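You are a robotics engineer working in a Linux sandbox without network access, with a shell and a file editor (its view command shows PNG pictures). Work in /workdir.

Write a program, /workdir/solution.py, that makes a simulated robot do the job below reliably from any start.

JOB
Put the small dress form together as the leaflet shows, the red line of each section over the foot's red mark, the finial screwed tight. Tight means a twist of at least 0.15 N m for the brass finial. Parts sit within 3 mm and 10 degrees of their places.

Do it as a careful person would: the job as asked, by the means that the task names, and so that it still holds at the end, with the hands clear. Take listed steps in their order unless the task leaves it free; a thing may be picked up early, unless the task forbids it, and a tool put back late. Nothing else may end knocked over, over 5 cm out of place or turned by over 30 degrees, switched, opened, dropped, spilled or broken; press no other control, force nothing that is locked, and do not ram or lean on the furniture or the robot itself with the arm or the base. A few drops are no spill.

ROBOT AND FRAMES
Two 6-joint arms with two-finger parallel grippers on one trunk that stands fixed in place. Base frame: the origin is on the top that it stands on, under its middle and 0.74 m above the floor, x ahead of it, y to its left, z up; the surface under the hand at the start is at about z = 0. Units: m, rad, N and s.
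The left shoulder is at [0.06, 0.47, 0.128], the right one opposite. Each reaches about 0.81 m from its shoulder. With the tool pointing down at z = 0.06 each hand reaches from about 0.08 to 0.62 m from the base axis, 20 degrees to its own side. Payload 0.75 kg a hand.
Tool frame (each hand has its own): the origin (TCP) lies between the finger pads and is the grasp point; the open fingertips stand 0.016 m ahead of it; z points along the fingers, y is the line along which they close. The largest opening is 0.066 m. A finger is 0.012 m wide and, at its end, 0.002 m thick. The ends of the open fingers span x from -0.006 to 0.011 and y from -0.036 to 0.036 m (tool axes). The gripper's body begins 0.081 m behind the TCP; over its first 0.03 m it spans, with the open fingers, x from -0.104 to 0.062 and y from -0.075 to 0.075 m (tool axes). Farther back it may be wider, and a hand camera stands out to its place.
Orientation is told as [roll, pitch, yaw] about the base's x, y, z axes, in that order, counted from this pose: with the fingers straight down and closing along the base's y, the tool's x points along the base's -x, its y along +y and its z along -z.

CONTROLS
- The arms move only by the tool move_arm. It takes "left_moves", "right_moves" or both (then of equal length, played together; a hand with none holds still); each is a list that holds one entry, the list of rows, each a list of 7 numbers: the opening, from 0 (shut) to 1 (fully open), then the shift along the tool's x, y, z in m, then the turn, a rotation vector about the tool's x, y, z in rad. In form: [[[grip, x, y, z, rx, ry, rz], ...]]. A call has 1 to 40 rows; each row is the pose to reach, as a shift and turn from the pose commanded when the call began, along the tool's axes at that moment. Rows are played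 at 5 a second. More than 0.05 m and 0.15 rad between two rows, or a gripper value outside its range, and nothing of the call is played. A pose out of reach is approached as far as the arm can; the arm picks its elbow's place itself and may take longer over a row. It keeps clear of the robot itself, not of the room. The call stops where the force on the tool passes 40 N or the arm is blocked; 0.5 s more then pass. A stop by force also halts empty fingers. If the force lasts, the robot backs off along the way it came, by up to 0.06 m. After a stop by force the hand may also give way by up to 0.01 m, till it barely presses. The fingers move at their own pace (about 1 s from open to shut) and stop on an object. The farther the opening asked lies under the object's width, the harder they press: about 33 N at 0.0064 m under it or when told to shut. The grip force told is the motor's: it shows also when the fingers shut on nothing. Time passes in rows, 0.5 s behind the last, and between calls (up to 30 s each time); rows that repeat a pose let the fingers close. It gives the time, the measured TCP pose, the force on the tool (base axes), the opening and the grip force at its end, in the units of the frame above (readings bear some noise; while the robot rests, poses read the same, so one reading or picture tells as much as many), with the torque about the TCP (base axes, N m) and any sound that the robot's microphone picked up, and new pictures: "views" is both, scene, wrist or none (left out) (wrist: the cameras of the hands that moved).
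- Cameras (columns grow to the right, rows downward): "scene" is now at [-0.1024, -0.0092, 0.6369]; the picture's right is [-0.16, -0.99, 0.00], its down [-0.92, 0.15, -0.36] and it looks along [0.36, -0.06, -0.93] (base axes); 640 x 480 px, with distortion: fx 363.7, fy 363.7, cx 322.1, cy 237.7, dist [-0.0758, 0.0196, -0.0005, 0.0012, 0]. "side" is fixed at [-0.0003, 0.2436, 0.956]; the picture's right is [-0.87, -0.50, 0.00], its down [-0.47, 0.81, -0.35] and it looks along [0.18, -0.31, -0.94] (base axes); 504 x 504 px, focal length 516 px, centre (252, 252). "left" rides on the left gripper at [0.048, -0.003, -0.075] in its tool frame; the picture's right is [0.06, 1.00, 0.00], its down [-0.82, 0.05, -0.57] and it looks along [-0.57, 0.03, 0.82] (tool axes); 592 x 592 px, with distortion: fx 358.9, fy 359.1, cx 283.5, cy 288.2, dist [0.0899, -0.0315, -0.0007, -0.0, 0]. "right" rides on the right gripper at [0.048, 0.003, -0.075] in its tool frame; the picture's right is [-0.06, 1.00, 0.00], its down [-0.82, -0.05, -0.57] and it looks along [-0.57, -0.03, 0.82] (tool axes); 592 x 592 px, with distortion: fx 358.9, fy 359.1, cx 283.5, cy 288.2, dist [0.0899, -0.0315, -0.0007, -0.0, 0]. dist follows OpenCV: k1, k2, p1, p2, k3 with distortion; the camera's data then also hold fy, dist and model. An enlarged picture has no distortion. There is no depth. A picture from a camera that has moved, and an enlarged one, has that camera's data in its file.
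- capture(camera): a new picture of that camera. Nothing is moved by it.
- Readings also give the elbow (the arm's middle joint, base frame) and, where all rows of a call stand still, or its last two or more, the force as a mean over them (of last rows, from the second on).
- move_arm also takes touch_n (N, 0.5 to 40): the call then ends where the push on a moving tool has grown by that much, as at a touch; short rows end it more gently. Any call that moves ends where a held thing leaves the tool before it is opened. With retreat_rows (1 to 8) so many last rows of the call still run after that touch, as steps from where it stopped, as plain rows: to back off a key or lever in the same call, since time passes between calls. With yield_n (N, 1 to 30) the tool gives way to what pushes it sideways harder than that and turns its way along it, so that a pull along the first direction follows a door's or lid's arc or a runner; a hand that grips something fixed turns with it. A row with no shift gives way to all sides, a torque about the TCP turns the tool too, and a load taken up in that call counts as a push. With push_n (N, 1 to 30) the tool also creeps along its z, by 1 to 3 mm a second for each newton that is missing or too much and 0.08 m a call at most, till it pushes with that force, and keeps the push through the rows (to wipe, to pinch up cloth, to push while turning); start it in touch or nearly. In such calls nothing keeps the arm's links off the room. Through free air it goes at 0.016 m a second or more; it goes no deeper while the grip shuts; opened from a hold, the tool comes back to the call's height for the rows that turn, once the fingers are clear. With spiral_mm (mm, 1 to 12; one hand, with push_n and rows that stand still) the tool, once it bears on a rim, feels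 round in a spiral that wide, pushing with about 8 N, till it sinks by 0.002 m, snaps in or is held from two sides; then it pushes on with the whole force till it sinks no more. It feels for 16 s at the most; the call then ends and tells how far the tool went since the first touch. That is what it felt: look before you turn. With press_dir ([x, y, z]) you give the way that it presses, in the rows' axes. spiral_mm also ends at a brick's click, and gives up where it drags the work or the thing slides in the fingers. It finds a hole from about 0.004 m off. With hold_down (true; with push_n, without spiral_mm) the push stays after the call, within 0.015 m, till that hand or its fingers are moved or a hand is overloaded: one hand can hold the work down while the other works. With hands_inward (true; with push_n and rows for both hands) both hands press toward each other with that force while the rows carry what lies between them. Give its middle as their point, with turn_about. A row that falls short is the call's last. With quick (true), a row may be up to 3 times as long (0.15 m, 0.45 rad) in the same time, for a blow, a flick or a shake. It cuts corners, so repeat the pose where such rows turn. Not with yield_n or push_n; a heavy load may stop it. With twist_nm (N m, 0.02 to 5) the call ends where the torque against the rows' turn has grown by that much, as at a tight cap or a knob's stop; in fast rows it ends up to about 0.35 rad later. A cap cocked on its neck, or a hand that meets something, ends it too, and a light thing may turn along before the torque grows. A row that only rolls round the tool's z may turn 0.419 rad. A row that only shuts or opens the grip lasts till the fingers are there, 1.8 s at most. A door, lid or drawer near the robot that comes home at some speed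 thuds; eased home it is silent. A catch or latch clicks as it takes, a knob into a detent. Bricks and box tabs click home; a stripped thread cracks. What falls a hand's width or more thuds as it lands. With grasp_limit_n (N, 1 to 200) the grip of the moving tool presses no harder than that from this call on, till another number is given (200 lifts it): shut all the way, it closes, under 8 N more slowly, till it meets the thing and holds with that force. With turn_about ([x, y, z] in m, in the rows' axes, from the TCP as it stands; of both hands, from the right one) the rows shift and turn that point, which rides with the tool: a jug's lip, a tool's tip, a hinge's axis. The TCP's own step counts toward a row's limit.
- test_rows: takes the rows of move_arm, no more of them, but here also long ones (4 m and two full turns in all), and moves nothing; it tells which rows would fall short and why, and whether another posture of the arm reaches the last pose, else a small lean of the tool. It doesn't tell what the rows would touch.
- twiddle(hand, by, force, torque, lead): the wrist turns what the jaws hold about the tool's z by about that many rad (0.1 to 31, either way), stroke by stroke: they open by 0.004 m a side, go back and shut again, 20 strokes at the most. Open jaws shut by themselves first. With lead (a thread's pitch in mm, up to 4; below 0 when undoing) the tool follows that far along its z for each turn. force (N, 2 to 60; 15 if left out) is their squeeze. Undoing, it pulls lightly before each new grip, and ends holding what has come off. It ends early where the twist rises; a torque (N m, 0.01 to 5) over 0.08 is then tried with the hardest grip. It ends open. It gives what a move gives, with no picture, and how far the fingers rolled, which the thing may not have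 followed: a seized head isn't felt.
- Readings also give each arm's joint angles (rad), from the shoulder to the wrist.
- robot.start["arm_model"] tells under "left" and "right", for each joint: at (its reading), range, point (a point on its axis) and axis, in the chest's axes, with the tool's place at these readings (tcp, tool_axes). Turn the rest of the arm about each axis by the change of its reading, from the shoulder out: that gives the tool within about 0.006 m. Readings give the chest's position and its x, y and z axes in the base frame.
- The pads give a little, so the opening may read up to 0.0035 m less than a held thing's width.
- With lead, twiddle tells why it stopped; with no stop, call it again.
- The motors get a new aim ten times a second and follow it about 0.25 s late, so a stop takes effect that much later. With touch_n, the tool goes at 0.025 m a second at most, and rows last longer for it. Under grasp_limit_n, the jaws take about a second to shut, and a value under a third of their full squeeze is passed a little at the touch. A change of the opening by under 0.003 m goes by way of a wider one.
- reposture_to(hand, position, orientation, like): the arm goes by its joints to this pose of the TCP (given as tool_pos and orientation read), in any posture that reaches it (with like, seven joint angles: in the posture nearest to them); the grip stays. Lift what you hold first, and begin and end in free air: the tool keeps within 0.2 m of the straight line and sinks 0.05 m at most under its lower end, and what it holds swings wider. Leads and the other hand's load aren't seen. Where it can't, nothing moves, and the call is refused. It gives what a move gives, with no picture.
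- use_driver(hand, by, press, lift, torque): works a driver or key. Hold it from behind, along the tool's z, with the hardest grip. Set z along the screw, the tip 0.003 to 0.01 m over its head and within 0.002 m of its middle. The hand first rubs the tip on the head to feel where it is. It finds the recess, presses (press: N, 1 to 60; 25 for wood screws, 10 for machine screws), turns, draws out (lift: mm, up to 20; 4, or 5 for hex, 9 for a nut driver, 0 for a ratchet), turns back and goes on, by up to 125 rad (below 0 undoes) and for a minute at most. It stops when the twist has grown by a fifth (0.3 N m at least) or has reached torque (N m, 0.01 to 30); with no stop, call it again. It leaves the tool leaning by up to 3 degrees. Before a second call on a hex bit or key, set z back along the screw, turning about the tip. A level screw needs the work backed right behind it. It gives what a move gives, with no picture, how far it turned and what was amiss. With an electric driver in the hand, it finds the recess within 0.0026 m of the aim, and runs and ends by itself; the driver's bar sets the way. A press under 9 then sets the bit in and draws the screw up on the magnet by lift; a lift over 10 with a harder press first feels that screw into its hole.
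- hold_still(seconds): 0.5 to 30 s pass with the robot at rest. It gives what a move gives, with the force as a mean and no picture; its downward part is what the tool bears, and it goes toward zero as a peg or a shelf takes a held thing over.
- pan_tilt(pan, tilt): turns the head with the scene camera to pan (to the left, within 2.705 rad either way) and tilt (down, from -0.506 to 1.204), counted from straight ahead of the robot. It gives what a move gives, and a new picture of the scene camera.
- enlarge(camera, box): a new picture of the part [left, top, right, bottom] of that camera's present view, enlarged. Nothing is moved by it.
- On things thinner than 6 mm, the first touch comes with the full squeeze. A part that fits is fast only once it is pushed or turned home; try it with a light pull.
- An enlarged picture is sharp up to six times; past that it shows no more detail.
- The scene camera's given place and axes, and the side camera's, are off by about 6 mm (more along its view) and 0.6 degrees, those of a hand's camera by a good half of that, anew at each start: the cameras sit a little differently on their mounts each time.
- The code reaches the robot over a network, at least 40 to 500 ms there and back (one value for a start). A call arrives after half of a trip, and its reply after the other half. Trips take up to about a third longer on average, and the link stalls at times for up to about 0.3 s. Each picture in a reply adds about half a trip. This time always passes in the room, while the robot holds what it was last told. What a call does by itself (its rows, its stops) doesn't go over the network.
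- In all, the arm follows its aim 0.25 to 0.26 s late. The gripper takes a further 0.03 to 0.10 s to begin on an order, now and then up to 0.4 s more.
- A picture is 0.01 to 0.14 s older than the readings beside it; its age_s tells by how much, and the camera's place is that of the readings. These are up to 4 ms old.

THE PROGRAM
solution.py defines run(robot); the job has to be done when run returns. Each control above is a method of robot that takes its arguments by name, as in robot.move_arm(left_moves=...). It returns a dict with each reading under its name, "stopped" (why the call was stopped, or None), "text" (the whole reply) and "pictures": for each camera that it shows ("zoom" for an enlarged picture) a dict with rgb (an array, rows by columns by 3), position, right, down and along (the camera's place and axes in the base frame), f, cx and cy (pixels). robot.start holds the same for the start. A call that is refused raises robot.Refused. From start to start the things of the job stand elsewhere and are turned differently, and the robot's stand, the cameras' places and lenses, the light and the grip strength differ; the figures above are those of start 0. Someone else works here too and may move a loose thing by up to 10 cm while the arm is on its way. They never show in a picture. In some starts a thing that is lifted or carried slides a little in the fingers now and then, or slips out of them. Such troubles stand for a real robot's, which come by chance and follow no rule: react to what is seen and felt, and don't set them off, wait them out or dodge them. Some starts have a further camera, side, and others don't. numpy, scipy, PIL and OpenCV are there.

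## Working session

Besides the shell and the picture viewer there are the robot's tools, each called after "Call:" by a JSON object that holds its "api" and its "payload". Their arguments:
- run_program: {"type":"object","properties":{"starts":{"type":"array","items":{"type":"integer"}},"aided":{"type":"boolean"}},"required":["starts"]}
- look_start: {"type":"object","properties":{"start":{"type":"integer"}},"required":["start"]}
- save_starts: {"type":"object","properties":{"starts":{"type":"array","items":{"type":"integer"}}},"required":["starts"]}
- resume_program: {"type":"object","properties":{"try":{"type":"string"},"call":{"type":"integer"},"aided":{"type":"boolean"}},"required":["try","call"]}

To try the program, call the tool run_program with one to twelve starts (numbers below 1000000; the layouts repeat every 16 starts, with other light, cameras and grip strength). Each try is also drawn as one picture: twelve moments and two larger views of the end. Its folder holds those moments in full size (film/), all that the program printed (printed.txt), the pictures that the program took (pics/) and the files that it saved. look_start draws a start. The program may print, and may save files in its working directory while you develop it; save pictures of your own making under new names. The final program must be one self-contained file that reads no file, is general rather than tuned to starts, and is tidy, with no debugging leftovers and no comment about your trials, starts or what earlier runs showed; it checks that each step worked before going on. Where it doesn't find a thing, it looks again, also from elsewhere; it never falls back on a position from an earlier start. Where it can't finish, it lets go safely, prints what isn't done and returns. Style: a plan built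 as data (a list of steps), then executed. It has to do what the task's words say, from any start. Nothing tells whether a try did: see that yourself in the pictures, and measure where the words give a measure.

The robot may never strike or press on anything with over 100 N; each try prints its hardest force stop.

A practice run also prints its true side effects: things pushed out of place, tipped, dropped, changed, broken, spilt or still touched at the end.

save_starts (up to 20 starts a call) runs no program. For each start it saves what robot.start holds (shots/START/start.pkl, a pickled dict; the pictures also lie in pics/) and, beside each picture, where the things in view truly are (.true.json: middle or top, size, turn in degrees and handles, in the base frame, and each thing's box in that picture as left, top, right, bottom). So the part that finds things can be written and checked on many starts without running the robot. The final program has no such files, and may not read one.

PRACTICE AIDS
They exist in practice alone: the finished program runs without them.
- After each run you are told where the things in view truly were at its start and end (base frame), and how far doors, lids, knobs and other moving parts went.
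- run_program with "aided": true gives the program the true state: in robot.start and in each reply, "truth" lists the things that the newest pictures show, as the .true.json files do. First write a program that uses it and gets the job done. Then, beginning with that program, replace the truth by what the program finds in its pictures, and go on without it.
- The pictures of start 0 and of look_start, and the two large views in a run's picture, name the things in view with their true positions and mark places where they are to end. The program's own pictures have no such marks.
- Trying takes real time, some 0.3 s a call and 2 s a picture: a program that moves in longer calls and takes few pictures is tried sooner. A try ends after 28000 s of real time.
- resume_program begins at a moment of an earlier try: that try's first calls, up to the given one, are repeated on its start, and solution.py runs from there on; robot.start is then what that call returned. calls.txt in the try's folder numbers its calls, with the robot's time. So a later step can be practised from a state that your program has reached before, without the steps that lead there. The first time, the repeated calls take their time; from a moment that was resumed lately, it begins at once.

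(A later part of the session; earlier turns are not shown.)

```bash
cd /workdir && cat src/m_work.py
```

```text
# ---------------------------------------------------------------- looking, taking and putting down

class Worker:
    """The robot's plain skills."""

    def __init__(self, robot):
        self.cell = Cell(robot)
        self.belief, self.things, self.hands = self.cell.belief, self.cell.things, self.cell.hands

    def travel(self, hand, T):
        """Goes there round everything, giving the more room the less the arm is known."""
        goal = hand.joints(T)
        if goal is None:
            raise Trouble(f"the {hand.side} hand can't reach that far")
        margin = 16 * MM + min(self.belief.doubt(hand.tool, self.cell.foot, np.zeros(3)), 20 * MM)
        hand.follow(Room(self.cell, hand).route(goal, hand.width, hand.held, margin))

    def withdraw(self, hand):
        if apart(hand.T, hand.rest) > 50 * MM:
            self.travel(hand, hand.rest)
        hand.regain_aim()

    def clear_view(self):
        """Draws both hands up and back from the table before anything is known of it."""
        for hand in self.hands:
            hand.regain_aim()
            hand.follow([np.linspace(hand.q, hand.joints(hand.rest), 25)])

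    def survey(self):
        cell, plain = self.cell, self.cell.aim_head()
        cell.learn_cast(plain)
        view = cell.overview(3, 2)
        for thing in self.things.values():
            cell.find(plain if thing.name == "leaflet" else view, thing)
        if not cell.foot.found:
            raise Trouble("the foot isn't found")
        cell.ground(*cell.found())
        if cell.pole.found and self.things["pole board"].found:
            cell.rests = inverse(self.things["pole board"].T) @ cell.pole.T
        cell.find_clutter(plain)

    def viewpoints(self, hand, point, distance, azimuths):
        """Tool poses, with room around them, from which the hand's camera looks at the point along those azimuths."""
        room = Room(self.cell, hand)
        margin = 20 * MM + self.belief.doubt(hand.tool, self.cell.foot, np.zeros(3)) / 2
        for azimuth, tilt in itertools.product(azimuths, (0, 25 * DEG, -25 * DEG)):
            R = pointing(azimuth, tilt)
            T = pose(R, point - R @ apply(hand.mount, UP * distance))
            q = hand.joints(T)
            if strain(q) < 0.7 and room.gap(q, OPENING) > min(margin, 28 * MM):
                yield T

    def view_from(self, hand, T):
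        self.travel(hand, T)
        view = self.cell.capture(hand)
        self.cell.learn_cast(view)
        self.cell.look(view, self.cell.found())
        return view

    def calibrate(self, side):
        """Shows the things to the hand's camera from postures far apart, which teaches the arm's errors."""
        cell, hand, visited = self.cell, next(hand for hand in self.hands if hand.side == side), []
        near = sorted((t for t in cell.found() if t.name in GRIPS), key=lambda t: norm(t.middle - hand.base[:3, 3]))
        for rank, thing in enumerate([cell.foot, *near[:1], cell.foot, *near[1:3]]):
            facing = heading(thing.middle - hand.base[:3, 3])
            azimuths = facing + np.arange(-4, 5) * 30 * DEG * (rank > 0)
            options = list(self.viewpoints(hand, thing.middle, 0.24 if rank else 0.32, np.unique(azimuths)))
            if options:
                T = max(options, key=lambda T: min((norm(hand.joints(T) - q) for q in visited), default=0))
                self.view_from(hand, T)
                visited.append(hand.q)
        self.withdraw(hand)

    def confirm_front(self, thing):
        """Looks at the side where the red line should be, unless enough of it has been seen."""
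        for hand in sorted(self.hands, key=lambda hand: norm(thing.middle - hand.base[:3, 3])):
            if len(thing.shape.red) and thing.front < 25:
                azimuths = heading(thing.T[:3, 1]) + np.array([0, 180, 35, -35, 145, -145]) * DEG
                for T in itertools.islice(self.viewpoints(hand, thing.middle, 0.22, azimuths), 1):
                    self.view_from(hand, T)
                    self.withdraw(hand)

    def check_table(self):
        """Makes sure that the loose things lie where they are believed to, and finds those that don't."""
        cell = self.cell
        loose = [thing for thing in self.things.values() if thing.parent is None and thing.name != "leaflet"]
        missing = cell.look(cell.overview(2, 1), [thing for thing in loose if thing.found])
        if missing or not all(thing.found for thing in loose):
            view, stand_found = cell.overview(3, 2), True
            for thing in cell.look(view, missing):
                if thing is cell.foot:
                    stand_found = cell.find_stand(view)
                elif thing.name in FLAT:
                    cell.sight(view, thing, pushed(thing))
                else:
                    thing.found = False
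            for thing in loose:
                if not thing.found:
                    cell.find(view, thing)
                    cell.ground(thing)
            if not stand_found:
                raise Trouble("the foot isn't found")

    def search(self, thing):
        """Looks for the thing propped up as well, and then with the hands' cameras, first where it was last known."""
        thing.tilts = thing.looks.tilts + (40, -40, 115, 140, -140)
        self.cell.find(self.cell.overview(3, 2), thing)
        spots = [np.array([x, y, 0]) for x in (0.05, 0.33) for y in (-0.25, 0, 0.25)]
        for spot in [thing.middle * [1, 1, 0], *sorted(spots, key=lambda spot: norm(spot - thing.middle))]:
            for hand in sorted(self.hands, key=lambda hand: norm(spot - hand.base[:3, 3]))[:1 + (abs(spot[1]) < 0.12)]:
                azimuths = heading(spot - hand.base[:3, 3]) + np.array([0, 40, -40]) * DEG
                for T in itertools.islice(self.viewpoints(hand, spot, 0.27, azimuths), 0 if thing.found else 1):
                    self.cell.find(self.view_from(hand, T), thing)
                    self.withdraw(hand)
        if not thing.found:
            raise Trouble(f"the {thing.name} isn't found")
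        self.cell.ground(thing)

    def inspect(self, hand, thing):
        """Looks at the thing from near by before it is touched. Raises unless it lies about as was planned for."""
        cell, view, axis = self.cell, self.cell.capture(hand), thing.T[:3, 2]
        if not cell.sight(view, thing, cell.leaning(thing)):
            cell.find(view, thing)
            cell.ground(thing)
            raise Trouble(f"the {thing.name} isn't where it was")
        cell.look(view, [other for other in cell.found() if other is not thing])
        cell.ground(thing)
        if angle_between(axis, thing.T[:3, 2]) > 8 * DEG:
            raise Trouble(f"the {thing.name} leans otherwise than it seemed")

    def approach(self, hold, thing):
        """Brings the open hand round the thing, after a look at it from near by."""
        hand = hold.hand

        def standoff():
            gap, T = Room(self.cell, hand, **{thing.name: None}).standoff(thing.T @ hold.grasp, hold.opening)
            if gap <= 0:
                raise Trouble(f"there is no room to take the {thing.name}")
            return T

        hand.open_to(hold.opening)
        self.travel(hand, standoff())
        self.inspect(hand, thing)
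        hand.settle(standoff(), 2 * MM, 2)
        hand.settle(thing.T @ hold.grasp, 0.9 * MM, 4)

    def pick(self, hold, thing, lift):
        hand = hold.hand
        thing.failed.append((hand, hold.grasp))
        self.approach(hold, thing)
        hand.open_to(0)
        if not -9 * MM < hand.width - hold.width < 4 * MM:
            raise Trouble(f"the fingers closed to {hand.width / MM:.0f} mm on the {thing.name}")
        self.belief.attach(thing, hand.tool)
        hand.held, hand.taken_at, hand.held_width = thing, hand.T, hand.width
        self.belief.loosen(thing, 1.5 * MM, 3 * DEG, hand.T)
        hand.glide(shifted(hand.T, UP * lift))
        self.check_hold(hand)
        thing.failed.pop()

    def check_hold(self, hand):
        """Measures how the thing sits in the fingers, where it may have slid. Returns the picture."""
        thing, view = hand.held, self.cell.capture(hand)
        if hand.width < 4 * MM:
            hand.lose_load()
            raise Trouble(f"the {thing.name} has slipped out")
        self.belief.loosen(thing, np.array([1, 0.3, 1]) * MM, np.array([0.5, 1.5, 0.5]) * DEG, hand.T)
        upset, sunk = (np.array([7, 1, 7]) * MM, np.array([3, 14, 6]) * DEG, hand.T), np.array([0, 8, 16]) * MM
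        slid = hand.feel_slide() if thing.looks is SECTION else 0.0
        if slid:
            self.belief.loosen(thing, 4 * MM, 3 * DEG, hand.T)
            sunk = sunk - 8 * MM
        if thing.name == "finial":  # a shiny ball tells little of its distance, so it is only let slide down
            upset, sunk = (np.array([0.7, 0.7, 5]) * MM, np.full(3, 3 * DEG), pose(None, thing.middle)), [0]
        if not self.cell.sight(view, thing, upset, sunk):
            raise Trouble(f"the {thing.name} isn't seen in the fingers")
        if slid > 28 * MM:
            raise Trouble(f"the {thing.name} has slid too far down in the fingers")
        return view

    def between_fingers(self, hand):
        return [thing for thing in self.cell.found() if norm(thing.middle - hand.T[:3, 3]) < 25 * MM]

    def let_go(self, hand, parent=None):
        """Opens the fingers and backs away from what is between them."""
        thing = hand.held
        hand.held = None
        if thing:
            self.belief.attach(thing, parent)
            self.belief.loosen(thing, 1.5 * MM, 3 * DEG, thing.T)
        room = Room(self.cell, hand, **{t.name: None for t in [thing, *self.between_fingers(hand)] if t})
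        hand.open_to(OPENING if room.gap(hand.q, OPENING, grasping=True) > 5 * MM else hand.opening)
        gap, T = room.standoff(hand.T, hand.opening)
        for way in ([T] if gap > 0 else []) + [shifted(hand.T, -hand.T[:3, 2] * back * MM) for back in (40, 20)]:
            if hand.line(hand.T, way) is not None:
                hand.glide(way)
                break

    def set_down(self, hand, T):
        thing = hand.held
        self.travel(hand, shifted(T, UP * Chooser.LIFT) @ inverse(thing.local))
        view = self.check_hold(hand)
        self.cell.look(view, [other for other in self.cell.found() if other is not thing])
        hand.settle(shifted(T, UP * 5 * MM) @ inverse(thing.local), 2 * MM, 2)
        hand.glide(shifted(T, -UP * 0.5 * MM) @ inverse(thing.local), 0.15, free=False)
        self.let_go(hand)
        self.cell.sight(self.cell.capture(hand), thing, self.cell.leaning(thing))
        self.cell.ground(thing)

    def put_back(self, hand):
        """Lowers the held thing to the place that it was taken from, or till it touches."""
        X = apply(hand.taken_at @ hand.held.local, hand.held.shape.cloud)
        self.travel(hand, shifted(hand.taken_at, UP * max(Chooser.LIFT, (self.cell.floor(X) - X[:, 2]).max() + 20 * MM)))
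        hand.glide(hand.taken_at, 0.15, free=False, touch_n=12)

    def shifts(self, thing):
        """The shifts over the table that are open to the thing."""
        cell, X = self.cell, apply(thing.T, thing.shape.sample(300))
        room = Room(cell, self.hands[0], **{other.name: None for other in cell.riding_on(thing)})
        least = min(5 * MM, room.distance(X, 0) - MM)
        for azimuth, length in itertools.product(np.arange(24) * 15 * DEG, np.array([15, 24, 33, 42, 60, 80]) * MM):
            shift = level(azimuth) * length
            swept = np.vstack([X + shift * share for share in (0.25, 0.5, 0.75, 1)])
            on_table = swept[:, 0].min() > TABLE[0, 0] + 25 * MM
            uphill = np.any(cell.floor(swept, 2 * MM) >= swept[:, 2] + 2 * MM)
            if on_table and not uphill and room.distance(swept, 0) > least and room.distance(X + shift, 0) > 5 * MM:
                yield shift

    def push(self, thing, pushes):
        """Pushes the thing over the table with the shut fingertips, and measures it afresh."""
        cell, pushing = self.cell, Pushing(self.cell, thing)
        hand, first, shift = pushing.choose(pushes)
        hand.open_to(0)
        self.travel(hand, pushing.standoff(hand, first)[1])
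        first, way = inverse(thing.T) @ first, unit(shift)
        if thing in cell.look(cell.capture(hand), cell.found()):
            raise Trouble(f"the {thing.name} isn't where it was")
        hand.settle(thing.T @ first, 1.2 * MM, 3, weights=[0.5, 0.5, 1])
        last = shifted(thing.T @ first, shift + way * 8 * MM)
        hand.glide(last, 0.15, free=False)
        hand.glide(shifted(last, way * np.clip((last - hand.T)[:3, 3] @ way, 0, 10 * MM)), 0.15, free=False)
        thing.local = shifted(thing.local, shift - way * ((last - hand.T)[:3, 3] @ way))
        self.belief.loosen(thing, np.array([5, 5, 0.1]) * MM, np.array([0.1, 0.1, 5]) * DEG, pose(None, thing.middle))
        hand.glide(shifted(hand.T, -hand.T[:3, 2] * 40 * MM - way * 5 * MM))
        if thing is cell.foot:
            cell.look(cell.capture(hand), cell.riding_on(thing))
        self.withdraw(hand)
        hand.open_to(OPENING)
        if thing is cell.foot:
            view = cell.close_up(*(other.middle for other in cell.riding_on(thing)))
            cell.sight(view, thing, pushed(thing))
            cell.look(view, cell.found())
        else:
            thing.found = False

    def make_room(self, thing, cost):
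        """Pushes a thing to where its pose costs less, or at least away from its neighbours and the table's edge."""
        room, X = Room(self.cell, self.hands[0], **{thing.name: None}), apply(thing.T, thing.shape.cloud[::40])

        def price(shift):
            free = min(room.tree.query(X + shift)[0].min(), (X + shift)[:, 0].min() - TABLE[0, 0] - 30 * MM)
            remote = norm((thing.middle + shift)[:2] - [0.2, np.sign(thing.middle[1]) * 0.19])
            there = min(cost(shifted(thing.T, shift)), 7)
            return there + 3 * np.exp(-free / 0.02) + (norm(shift) + 1.3 * remote) / 0.06

        self.push(thing, [(price(shift), thing.middle, shift) for shift in self.shifts(thing)])
        thing.failed.clear()

    def spin(self, thing, angle):
        """Turns a lying thing by roughly this angle, with a push beside its middle."""
        X, pushes = apply(thing.T, thing.shape.cloud) - thing.middle, []
        for azimuth in heading(thing.T[:3, 2]) + np.arange(4) * np.pi / 2:
            aside = level(azimuth - np.sign(angle) * np.pi / 2)
            length = np.clip(0.45 * abs(angle) / DEG, 10, 32) * MM
            pushes.append((0, thing.middle + aside * 0.55 * (X @ aside).max(), level(azimuth) * length))
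        self.push(thing, pushes)

    def choose_tipping(self, thing, T, rooms):
        """The cost, the hand, the face to come down and the tool's roll, for tipping the thing nearer to upright."""
        options = []
        for cost, ahead in Tipping.faces(thing, T):
            tipping = Tipping(self.cell, thing, T, ahead)
            swept = np.vstack([apply(tipping.tipped(angle * DEG), thing.shape.cloud[::20]) for angle in (30, 60, 90)])
            free = swept[:, 0].min() > TABLE[0, 0] + 20 * MM and rooms[self.hands[0]].distance(swept, 0) > 3 * MM
            if free and tipping.open_to_fingers():
                for hand, roll in itertools.product(self.hands, (1, -1)):
                    tools = [shifted(tool, UP * 3 * MM) for tool in tipping.tools(roll)]
                    options.append((cost + max(strain(hand.joints(tool)) for tool in tools), hand, ahead, roll, tools))

        def risk(hand, ahead, roll, tools):
            gap = min(rooms[hand].standoff(tools[0], OPENING)[0], rooms[hand].standoff(tools[-1], OPENING)[0],
                      *(rooms[hand].gap_along(A, B, OPENING) for A, B in zip(tools, tools[1:])))
            return np.exp(-gap / (4 * MM)) if gap > 0 else np.inf

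        return (*cheapest(options, risk, 3), (np.inf, None, None, None))[0][:4]

    def help_up(self, thing):
        """Tips a fallen thing nearer to upright, or else turns or pushes it to where that can be done."""
        rooms = {hand: Room(self.cell, hand, **{thing.name: None}) for hand in self.hands}

        def cost(T, angle):
            middle = apply(T, thing.shape.middle)
            return self.choose_tipping(thing, pose(about_z(angle), middle) @ shifted(T, -middle), rooms)[0]

        _, hand, ahead, roll = self.choose_tipping(thing, thing.T, rooms)
        if hand:
            return self.tip(hand, thing, ahead, roll)
        angles = wrap(np.arange(18) * 20 * DEG)
        usable = np.array([cost(thing.T, angle) < np.inf for angle in angles])
        if usable.any():
            with suppress(Trouble):
                narrow = np.sum([~np.roll(usable, k) for k in (-1, 1)], 0)
                return self.spin(thing, angles[usable][np.argmin((abs(angles) + narrow)[usable])])
        self.make_room(thing, lambda T: min(cost(T, k * np.pi / 2) + abs(k) for k in (0, 1, -1, 2)))

    def tip(self, hand, thing, ahead, roll):
        """Gives a fallen thing a quarter turn over its lower edge."""
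        first = Tipping(self.cell, thing, thing.T, ahead).tools(roll)[0]
        hand.open_to(OPENING)
        self.travel(hand, Room(self.cell, hand, **{thing.name: None}).standoff(shifted(first, UP * 3 * MM), OPENING)[1])
        self.inspect(hand, thing)
        tipping = Tipping(self.cell, thing, thing.T, ahead)
        tools = tipping.tools(roll)
        lines = [hand.line(A, B) for A, B in zip(tools, tools[1:])]
        if any(line is None for line in lines):
            raise Trouble(f"the {hand.side} hand can't tip the {thing.name}")
        hand.settle(tools[0], MM, 3)
        thing.found = False
        if tipping.pinched:
            hand.open_to(0)
        hand.follow([np.vstack(lines)], 0.25, free=False)
        hand.open_to(OPENING)
        hand.glide(shifted(hand.T, -hand.T[:3, 2] * 55 * MM))
        self.withdraw(hand)
```

```bash
cd /workdir && cat src/k_holds.py
```

```text
# ---------------------------------------------------------------- choosing holds

@dataclass
class Grip:
    """How a thing may be held. A place is a height on its axis and how far ahead of the TCP that lies, in mm.

    Angles are the tool's to that axis, in degrees: the best and the flattest for fitting the thing, and all to try.
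    """
    places: tuple
    spins: range
    best_angle: float
    flattest: float = 70
    angles: tuple = (0, 15, 30, 45, 56, 62, 75, 90, 110, 130, -15, -30, -45, -56)


ANY_SPIN, ACROSS = range(0, 360, 15), range(0, 360, 180)
GRIPS = {
    "pole": Grip(((130, 3), (130, 11)), range(0, 360, 90), 66, 70, (56, 62, 68, 75, 90, 105, -50, -60, -75, -90)),
    "column": Grip(((19, 4), (19, 10)), ANY_SPIN, 58),
    "hip": Grip(((23, 2), (27, 5), (37, 5)), ACROSS, 58),
    "waist": Grip(((22, 2), (26, 5), (36, 5)), ACROSS, 56),
    "bust": Grip(((26, 2), (30, 5), (37, 5)), ACROSS, 50),
    "neck": Grip(((11, 4), (11, 10)), ANY_SPIN, 30),
    "plate": Grip(((5, 5), (5, 11), (5, 15)), ANY_SPIN, 15),
    "finial": Grip(((16.5, 2.5), (16.5, 7), (16.5, 11)), ANY_SPIN, 0, 1),
}


class Hold:
    """A hand and its tool's pose in the frame of a thing, with the costs of that for fitting and for carrying it."""

    def __init__(self, hand, grasp, width, cost=0.0, shakiness=0.0):
        self.hand, self.grasp, self.width, self.cost, self.shakiness = hand, grasp, width, cost, shakiness
        self.opening = min(OPENING, width + 18 * MM)

    def strain(self, T, rise):
        """The joints' cost of holding the thing at T and of rising with it."""
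        tool = T @ self.grasp
        low = strain(self.hand.joints(tool))
        return low if low == np.inf else low + strain(self.hand.joints(shifted(tool, UP * rise)))

    def risk(self, room, T, rise):
        """The cost of how close to other things that takes the hand, coming or going empty included."""
        tool = T @ self.grasp
        gap = room.gap_along(tool, shifted(tool, UP * rise), self.width)
        gap = min(gap, room.standoff(tool, self.opening)[0]) if gap > 0 else gap
        return 3 * np.exp(-gap / (4 * MM)) if gap > 0 else np.inf


def holds_of(thing, hands, grip):
    cloud, holds = thing.shape.cloud, []
    for spin, angle, (rank, (height, pad)) in itertools.product(grip.spins, grip.angles, enumerate(grip.places)):
        R = pointing(spin * DEG, angle * DEG)
        across = cloud[abs(cloud[:, 2] - height * MM) < 10 * MM] @ R[:, 1]
        grasp = pose(R, (UP * height - R[:, 2] * pad) * MM + R[:, 1] * (across.min() + across.max()) / 2)
        if abs(angle) < 65:
            grasp[2, 3] += max(0, 1.7 * MM - apply(grasp, FINGERS[1].cloud)[:, 2].min())
        holds += [Hold(hand, grasp, np.ptp(across), abs(angle - grip.best_angle) / 60 + 0.4 * rank, 0.8 * rank)
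                  for hand in hands]
    return holds


def cheapest(options, further, count):
    """The few cheapest options (cost, ...) whose further cost, which is slow to reckon, is finite; the best first."""
    chosen = []
    for cost, *option in sorted(options, key=lambda option: option[0]):
        if cost == np.inf or len(chosen) == count:
            break
        cost += further(*option)
        if cost < np.inf:
            chosen.append((cost, *option))
    return sorted(chosen, key=lambda option: option[0])


class Chooser:
    """Finds a hold that takes a thing to one of its goals, or first to a spot from where another hold can."""
    LIFT = 40 * MM

    def __init__(self, cell, thing, lift=LIFT, **poses):
        self.cell, self.thing, self.lift = cell, thing, lift
        self.rooms = {hand: Room(cell, hand, **{**poses, thing.name: None}) for hand in cell.hands}
        self.holds, self.risks = holds_of(thing, cell.hands, GRIPS[thing.name]), {}

    def risk(self, hold, T, rise):
        key = hold, T.tobytes()
        if key not in self.risks:
            self.risks[key] = hold.risk(self.rooms[hold.hand], T, rise)
        return self.risks[key]

    def taking(self, hold):
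        """The cost of a hold where the thing lies. Those like one that failed cost more, and at last are given up."""
        failed = sum(hand is hold.hand and apart(grasp, hold.grasp) < 45 * MM for hand, grasp in self.thing.failed)
        return hold.strain(self.thing.T, self.lift) + hold.shakiness + (1.5 * failed if failed < 3 else np.inf)

    def givings(self, goals, rise):
        return [(hold.cost + hold.strain(goal, rise), hold, goal) for hold in self.holds for goal in goals
                if hold.grasp[2, 2] < -np.cos(GRIPS[self.thing.name].flattest * DEG)]

    def cost_of_taking(self, T):
        """The cost of the best of a sample of holds, were the thing to lie at T."""
        holds = [hold for hold in self.holds if (T @ hold.grasp)[2, 2] < -np.cos(66 * DEG)]
        sample = np.random.default_rng(0).permutation(holds)[:120]
        options = cheapest([(hold.strain(T, self.lift) + hold.shakiness, hold) for hold in sample],
                           lambda hold: self.risk(hold, T, self.lift), 4)
        return options[0][0] if options else np.inf

    def direct(self, givings, rise):
        taking = {hold: self.taking(hold) for hold in {option[1] for option in givings if option[0] < np.inf}}
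        options = [(cost + taking[hold], hold, goal) for cost, hold, goal in givings if hold in taking]

        def risk(hold, goal):
            first = self.risk(hold, self.thing.T, self.lift)
            return first if first == np.inf else first + self.risk(hold, goal, rise)

        return cheapest(options, risk, 10)

    def from_above(self):
        """The best hold along the thing's axis for turning it where it is."""
        options = self.direct(self.givings([self.thing.T], 0), 0)
        if not options:
            raise Trouble(f"neither hand can come at the {self.thing.name} from above")
        return options[0][1]

    def spots(self):
        """The cost and the place of free and even spots."""
        cell, room = self.cell, self.rooms[self.cell.hands[0]]
        ring = np.array([level(a) for a in np.arange(12) * np.pi / 6]) * (self.thing.shape.box[1, 0] + 8 * MM)
        spots = []
        for x, y in itertools.product(np.arange(0.08, 0.4, 0.02), np.arange(-0.32, 0.33, 0.02)):
            z = cell.flat_under(ring + [x, y, 0])
            free = room.tree.query([x, y, 15 * MM])[0] - ring[0, 0]
            if z is not None and free > 15 * MM:
                away = norm(self.thing.middle[:2] - [x, y])
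                spots.append((np.exp(-free / 0.04) + away / 0.6, np.array([x, y, z])))
        chosen = []
        for cost, spot in sorted(spots, key=lambda option: option[0]):
            if all(norm(spot - other) > 55 * MM for _, other in chosen):
                chosen.append((cost, spot))
        return chosen

    def rest_poses(self, hold, tilt, spots):
        """The cost and the pose for the ways in which a hold can put the thing down at this tilt."""
        shape, poses = self.thing.shape, []
        for side in (0, np.pi)[:1 + (tilt != 0)]:
            R = about_x(tilt * DEG) @ about_z(side - heading(hold.grasp[:3, 1]))
            offset = R @ shape.middle * [1, 1, 0] + UP * (shape.cloud @ R[2]).min()
            if (R @ hold.grasp[:3, 2])[2] < -np.cos(66 * DEG):
                poses += [(cost, pose(about_z(yaw), spot) @ pose(R, -offset))
                          for cost, spot in spots for yaw in np.arange(12) * np.pi / 6]
        return [(cost + hold.strain(T, self.LIFT), T) for cost, T in poses]

    def by_way_of(self, tilt, seconds):
        """Holds and rest poses at this tilt from which one of the second holds, if any are given, can go on."""
        spots = self.spots()
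        usable = [hold for hold in self.holds if self.rest_poses(hold, tilt, spots[:1])]
        firsts = [option for hand in self.cell.hands for option in cheapest(
            [(self.taking(hold) + abs(hold.grasp[2, 2] + 1) / 2, hold) for hold in usable if hold.hand is hand],
            lambda hold: self.risk(hold, self.thing.T, self.lift), 12)[:3]]
        options = []
        for first_cost, hold in firsts:
            for cost, T in self.rest_poses(hold, tilt, spots):
                if cost < np.inf:
                    nexts = [(more + second.strain(T, self.LIFT), second) for more, second in seconds] or [(0, hold)]
                    options += [(first_cost + cost + more, hold, T, second)
                                for more, second in sorted(nexts, key=lambda option: option[0])[:2]]

        def risk(hold, T, second):
            last = self.risk(second, T, self.LIFT)
            return last if last == np.inf else last + self.risk(hold, T, self.LIFT)

        return cheapest(options, risk, 10)

    def choose(self, goals, rise, fair):
        """A hold, if there is one, and the pose to put the thing down in unless it can go to a goal at a fair cost."""
        givings = self.givings(goals, rise)
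        direct = self.direct(givings, rise)
        if direct and direct[0][0] < fair:
            return direct[0][1], None
        seconds = [option[:2] for hand in self.cell.hands for option in cheapest(
            [option for option in givings if option[1].hand is hand],
            lambda hold, goal: self.risk(hold, goal, rise), 8)[:4]]
        if not seconds:
            raise Trouble(f"neither hand can bring the {self.thing.name} to its place")
        tilts, leaning = self.thing.looks.tilts, angle_between(self.thing.T[:3, 2], UP) / DEG
        staged = self.by_way_of(tilts[0], seconds)
        if direct and (not staged or direct[0][0] < staged[0][0] + 1):
            return direct[0][1], None
        steep = [(0, hold) for hold in self.holds if hold.hand is min(seconds, key=lambda option: option[0])[1].hand
                 and hold.grasp[2, 2] < -0.99 and not hold.shakiness]
        if steep and not staged:
            staged = self.by_way_of(tilts[0], steep[::len(steep) // 6 + 1])
        for tilt in tilts[1:]:
            if not staged and 0 < tilt < leaning + 20 and not len(self.thing.shape.red):
                staged = self.by_way_of(tilt, [])
        return staged[0][1:3] if staged else (None, None)


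class Pushing:
    """The ways to shift a thing with the shut fingertips. The plate would slide off them, so it is dragged."""

    def __init__(self, cell, thing):
        self.cell, self.thing, self.X, self.standoffs = cell, thing, apply(thing.T, thing.shape.cloud), {}
        self.dragged = thing.name == "plate" and abs(thing.T[2, 2]) > 0.9
        riders = {other.name: None for other in cell.riding_on(thing)}
        self.under_way = {hand: Room(cell, hand, **riders) for hand in cell.hands}
        self.coming = self.under_way if self.dragged else {hand: Room(cell, hand) for hand in cell.hands}

    def on_top(self):
        """The cost and the tool's pose for each way to set a corner of the fingertips in the hole or on its rim."""
        for azimuth, tilt, side, rim in itertools.product(range(0, 360, 15), (45, 35), (1, -1), (0, 1)):
            R = pointing(azimuth * DEG, tilt * DEG)
            spot = self.thing.middle + rim * (UP * 1.5 - level(azimuth * DEG) * 13) * MM
            yield (45 - tilt) / 40 + 3 * rim, pose(R * [side, side, 1], spot - R @ [8 * MM, 0, 15 * MM])

    def behind(self, point, way):
        """The cost and the tool's pose for each way to set the fingertips behind the thing, in line with the point."""
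        X, leans = self.X, list(itertools.product((45, 25), (0, 20, -20, 45, -45)))
        if np.ptp(X[:, 2]) < 25 * MM:
            leans += [(0, 0), *itertools.product((45, 25), (85, -85))]
        height = 4.5 * MM if self.thing.name in FLAT else min(self.thing.shape.height / 2, 9 * MM)
        tips = np.array([*point[:2], X[:, 2].min() + height])
        tips -= way * (np.max((tips - X[norm(np.cross(X - tips, way)) < 6 * MM]) @ way, initial=0) + 8 * MM)
        for (tilt, aside), side in itertools.product(leans, (1, -1)):
            R = pointing(heading(way) + aside * DEG, tilt * DEG) @ about_z(side * np.pi / 2)
            corner = np.clip(R[:, 0] @ way * 3, -1, 1) * 5 * MM
            yield (abs(aside) + 45 - tilt) / 40, pose(R, tips - R @ [corner, 0, 16 * MM])

    def standoff(self, hand, first):
        key = hand, first.tobytes()
        if key not in self.standoffs:
            self.standoffs[key] = self.coming[hand].standoff(first, 0)
        return self.standoffs[key]

    def risk(self, hand, first, shift):
        gap = self.standoff(hand, first)[0]
        if gap > 0:
            gap = min(gap, self.under_way[hand].gap_along(first, shifted(first, shift + unit(shift) * 8 * MM), 0))
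        return np.exp(-gap / (4 * MM)) if gap > 0 else np.inf

    def choose(self, pushes):
        """The hand, its first pose and the shift for the cheapest of the pushes (cost, point on its line, shift)."""
        options = []
        for cost, point, shift in pushes:
            starts = self.on_top() if self.dragged else self.behind(point, unit(shift))
            for (more, first), hand in itertools.product(starts, self.cell.hands):
                more += strain(hand.joints(first))
                if more < np.inf:
                    more += strain(hand.joints(shifted(first, shift + unit(shift) * 8 * MM)))
                options.append((cost + more, hand, first, shift))
        options = cheapest(options, self.risk, 8)
        if not options:
            raise Trouble(f"the {self.thing.name} can't be pushed to a better place")
        return options[0][1:]


class Tipping:
    """A fallen thing's quarter turn from T onto the face that lies ahead.

    One that fits between the fingers is pinched and rolled over. A longer one is scooped up by its overhanging end.
    """

    def __init__(self, cell, thing, T, ahead):
        self.cell, self.T, self.X, self.middle = cell, T, apply(T, thing.shape.cloud), apply(T, thing.shape.middle)
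        self.ahead = T[:3, :3] @ ahead
        self.way = unit(self.ahead * [1, 1, 0])
        self.hinge = np.cross(UP, self.way)
        self.below = np.cross(self.hinge, self.ahead)
        self.pinched = np.ptp(self.X @ self.ahead) < OPENING - 6 * MM
        edge = self.X[np.argmax(self.X @ (-self.way - UP))]
        self.edge = edge - self.hinge * ((edge - self.middle) @ self.hinge)

    @staticmethod
    def faces(thing, T):
        """The cost and the direction of each face worth tipping onto. A bust face down goes by its top and its back."""
        back, bust = np.array([0, 1, 0]), thing.name == "bust"
        if T[2, 2] < -0.7:
            return [(0, back)] + [(0, -back)] * (not bust)
        return [(0, -UP)] + [(3, UP)] * int(bust and T[2, 2] < -0.2 and T[2, 1] > 0)

    def open_to_fingers(self):
        """Tells whether no board lies in the way of the finger that has to go under the thing."""
        lane = self.edge - np.outer(np.arange(-10, 50, 5) * MM, self.way)
        return self.pinched or self.cell.floor(lane, 12 * MM).max() < self.edge[2] - 5 * MM

    def tipped(self, angle):
        """The thing's pose when it has got so far from level."""
        pivot = self.X[np.argmax(self.X @ (self.way - UP))]
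        M = pose(turn(self.hinge * (angle + np.arcsin(self.ahead[2]))), pivot) @ pose(None, -pivot)
        X = apply(M, self.X)
        return shifted(M, -UP * (X[:, 2] - self.cell.floor(X)).min()) @ self.T

    def tools(self, roll):
        """The tool's poses on the way."""
        def tool(forward, tips):
            across = self.hinge * roll
            return pose(np.c_[across, np.cross(forward, across), forward], tips - forward * 16 * MM)

        def carried(T, angle):
            return self.tipped(angle * DEG) @ inverse(self.T) @ T

        along, low = (self.X - self.middle) @ self.ahead, (self.X - self.middle) @ self.below
        if self.pinched:
            grip = tool(self.below, self.middle + self.below * (low.min() + 24 * MM))
            return [grip] + [carried(grip, angle) for angle in (20, 40, 58)]
        slant = turn(self.hinge * 28 * DEG) @ self.way
        pad = np.cross(self.hinge, slant)
        overhang = self.X[(self.X - self.edge) @ self.way < 10 * MM, 2].min()
        height = max(min(self.edge[2] - 4.5 * MM, overhang - MM), self.cell.floor(self.edge[None])[0] + MM)
        edge = np.r_[self.edge[:2], height]
        tools = [tool(slant, edge + self.way * ahead * MM - pad * OPENING / 2) for ahead in (-6, 10)]
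        stages = (15, 10, 0), (30, 10, 0), (48, 14, 0), (62, 42, 3), (75, 42, 5), (88, 36, 5)
        for angle, depth, slack in (stage for stage in stages if np.sin(stage[0] * DEG) > -self.ahead[2]):
            reach = along.min() + depth * MM
            under = self.middle + self.ahead * reach + self.below * (low[along < reach].max() + slack * MM)
            forward = turn(self.hinge * (np.clip(angle, 28, 55) - angle) * DEG) @ self.ahead
            tools.append(carried(tool(forward, under - np.cross(self.hinge, forward) * OPENING / 2), angle))
        return tools
```

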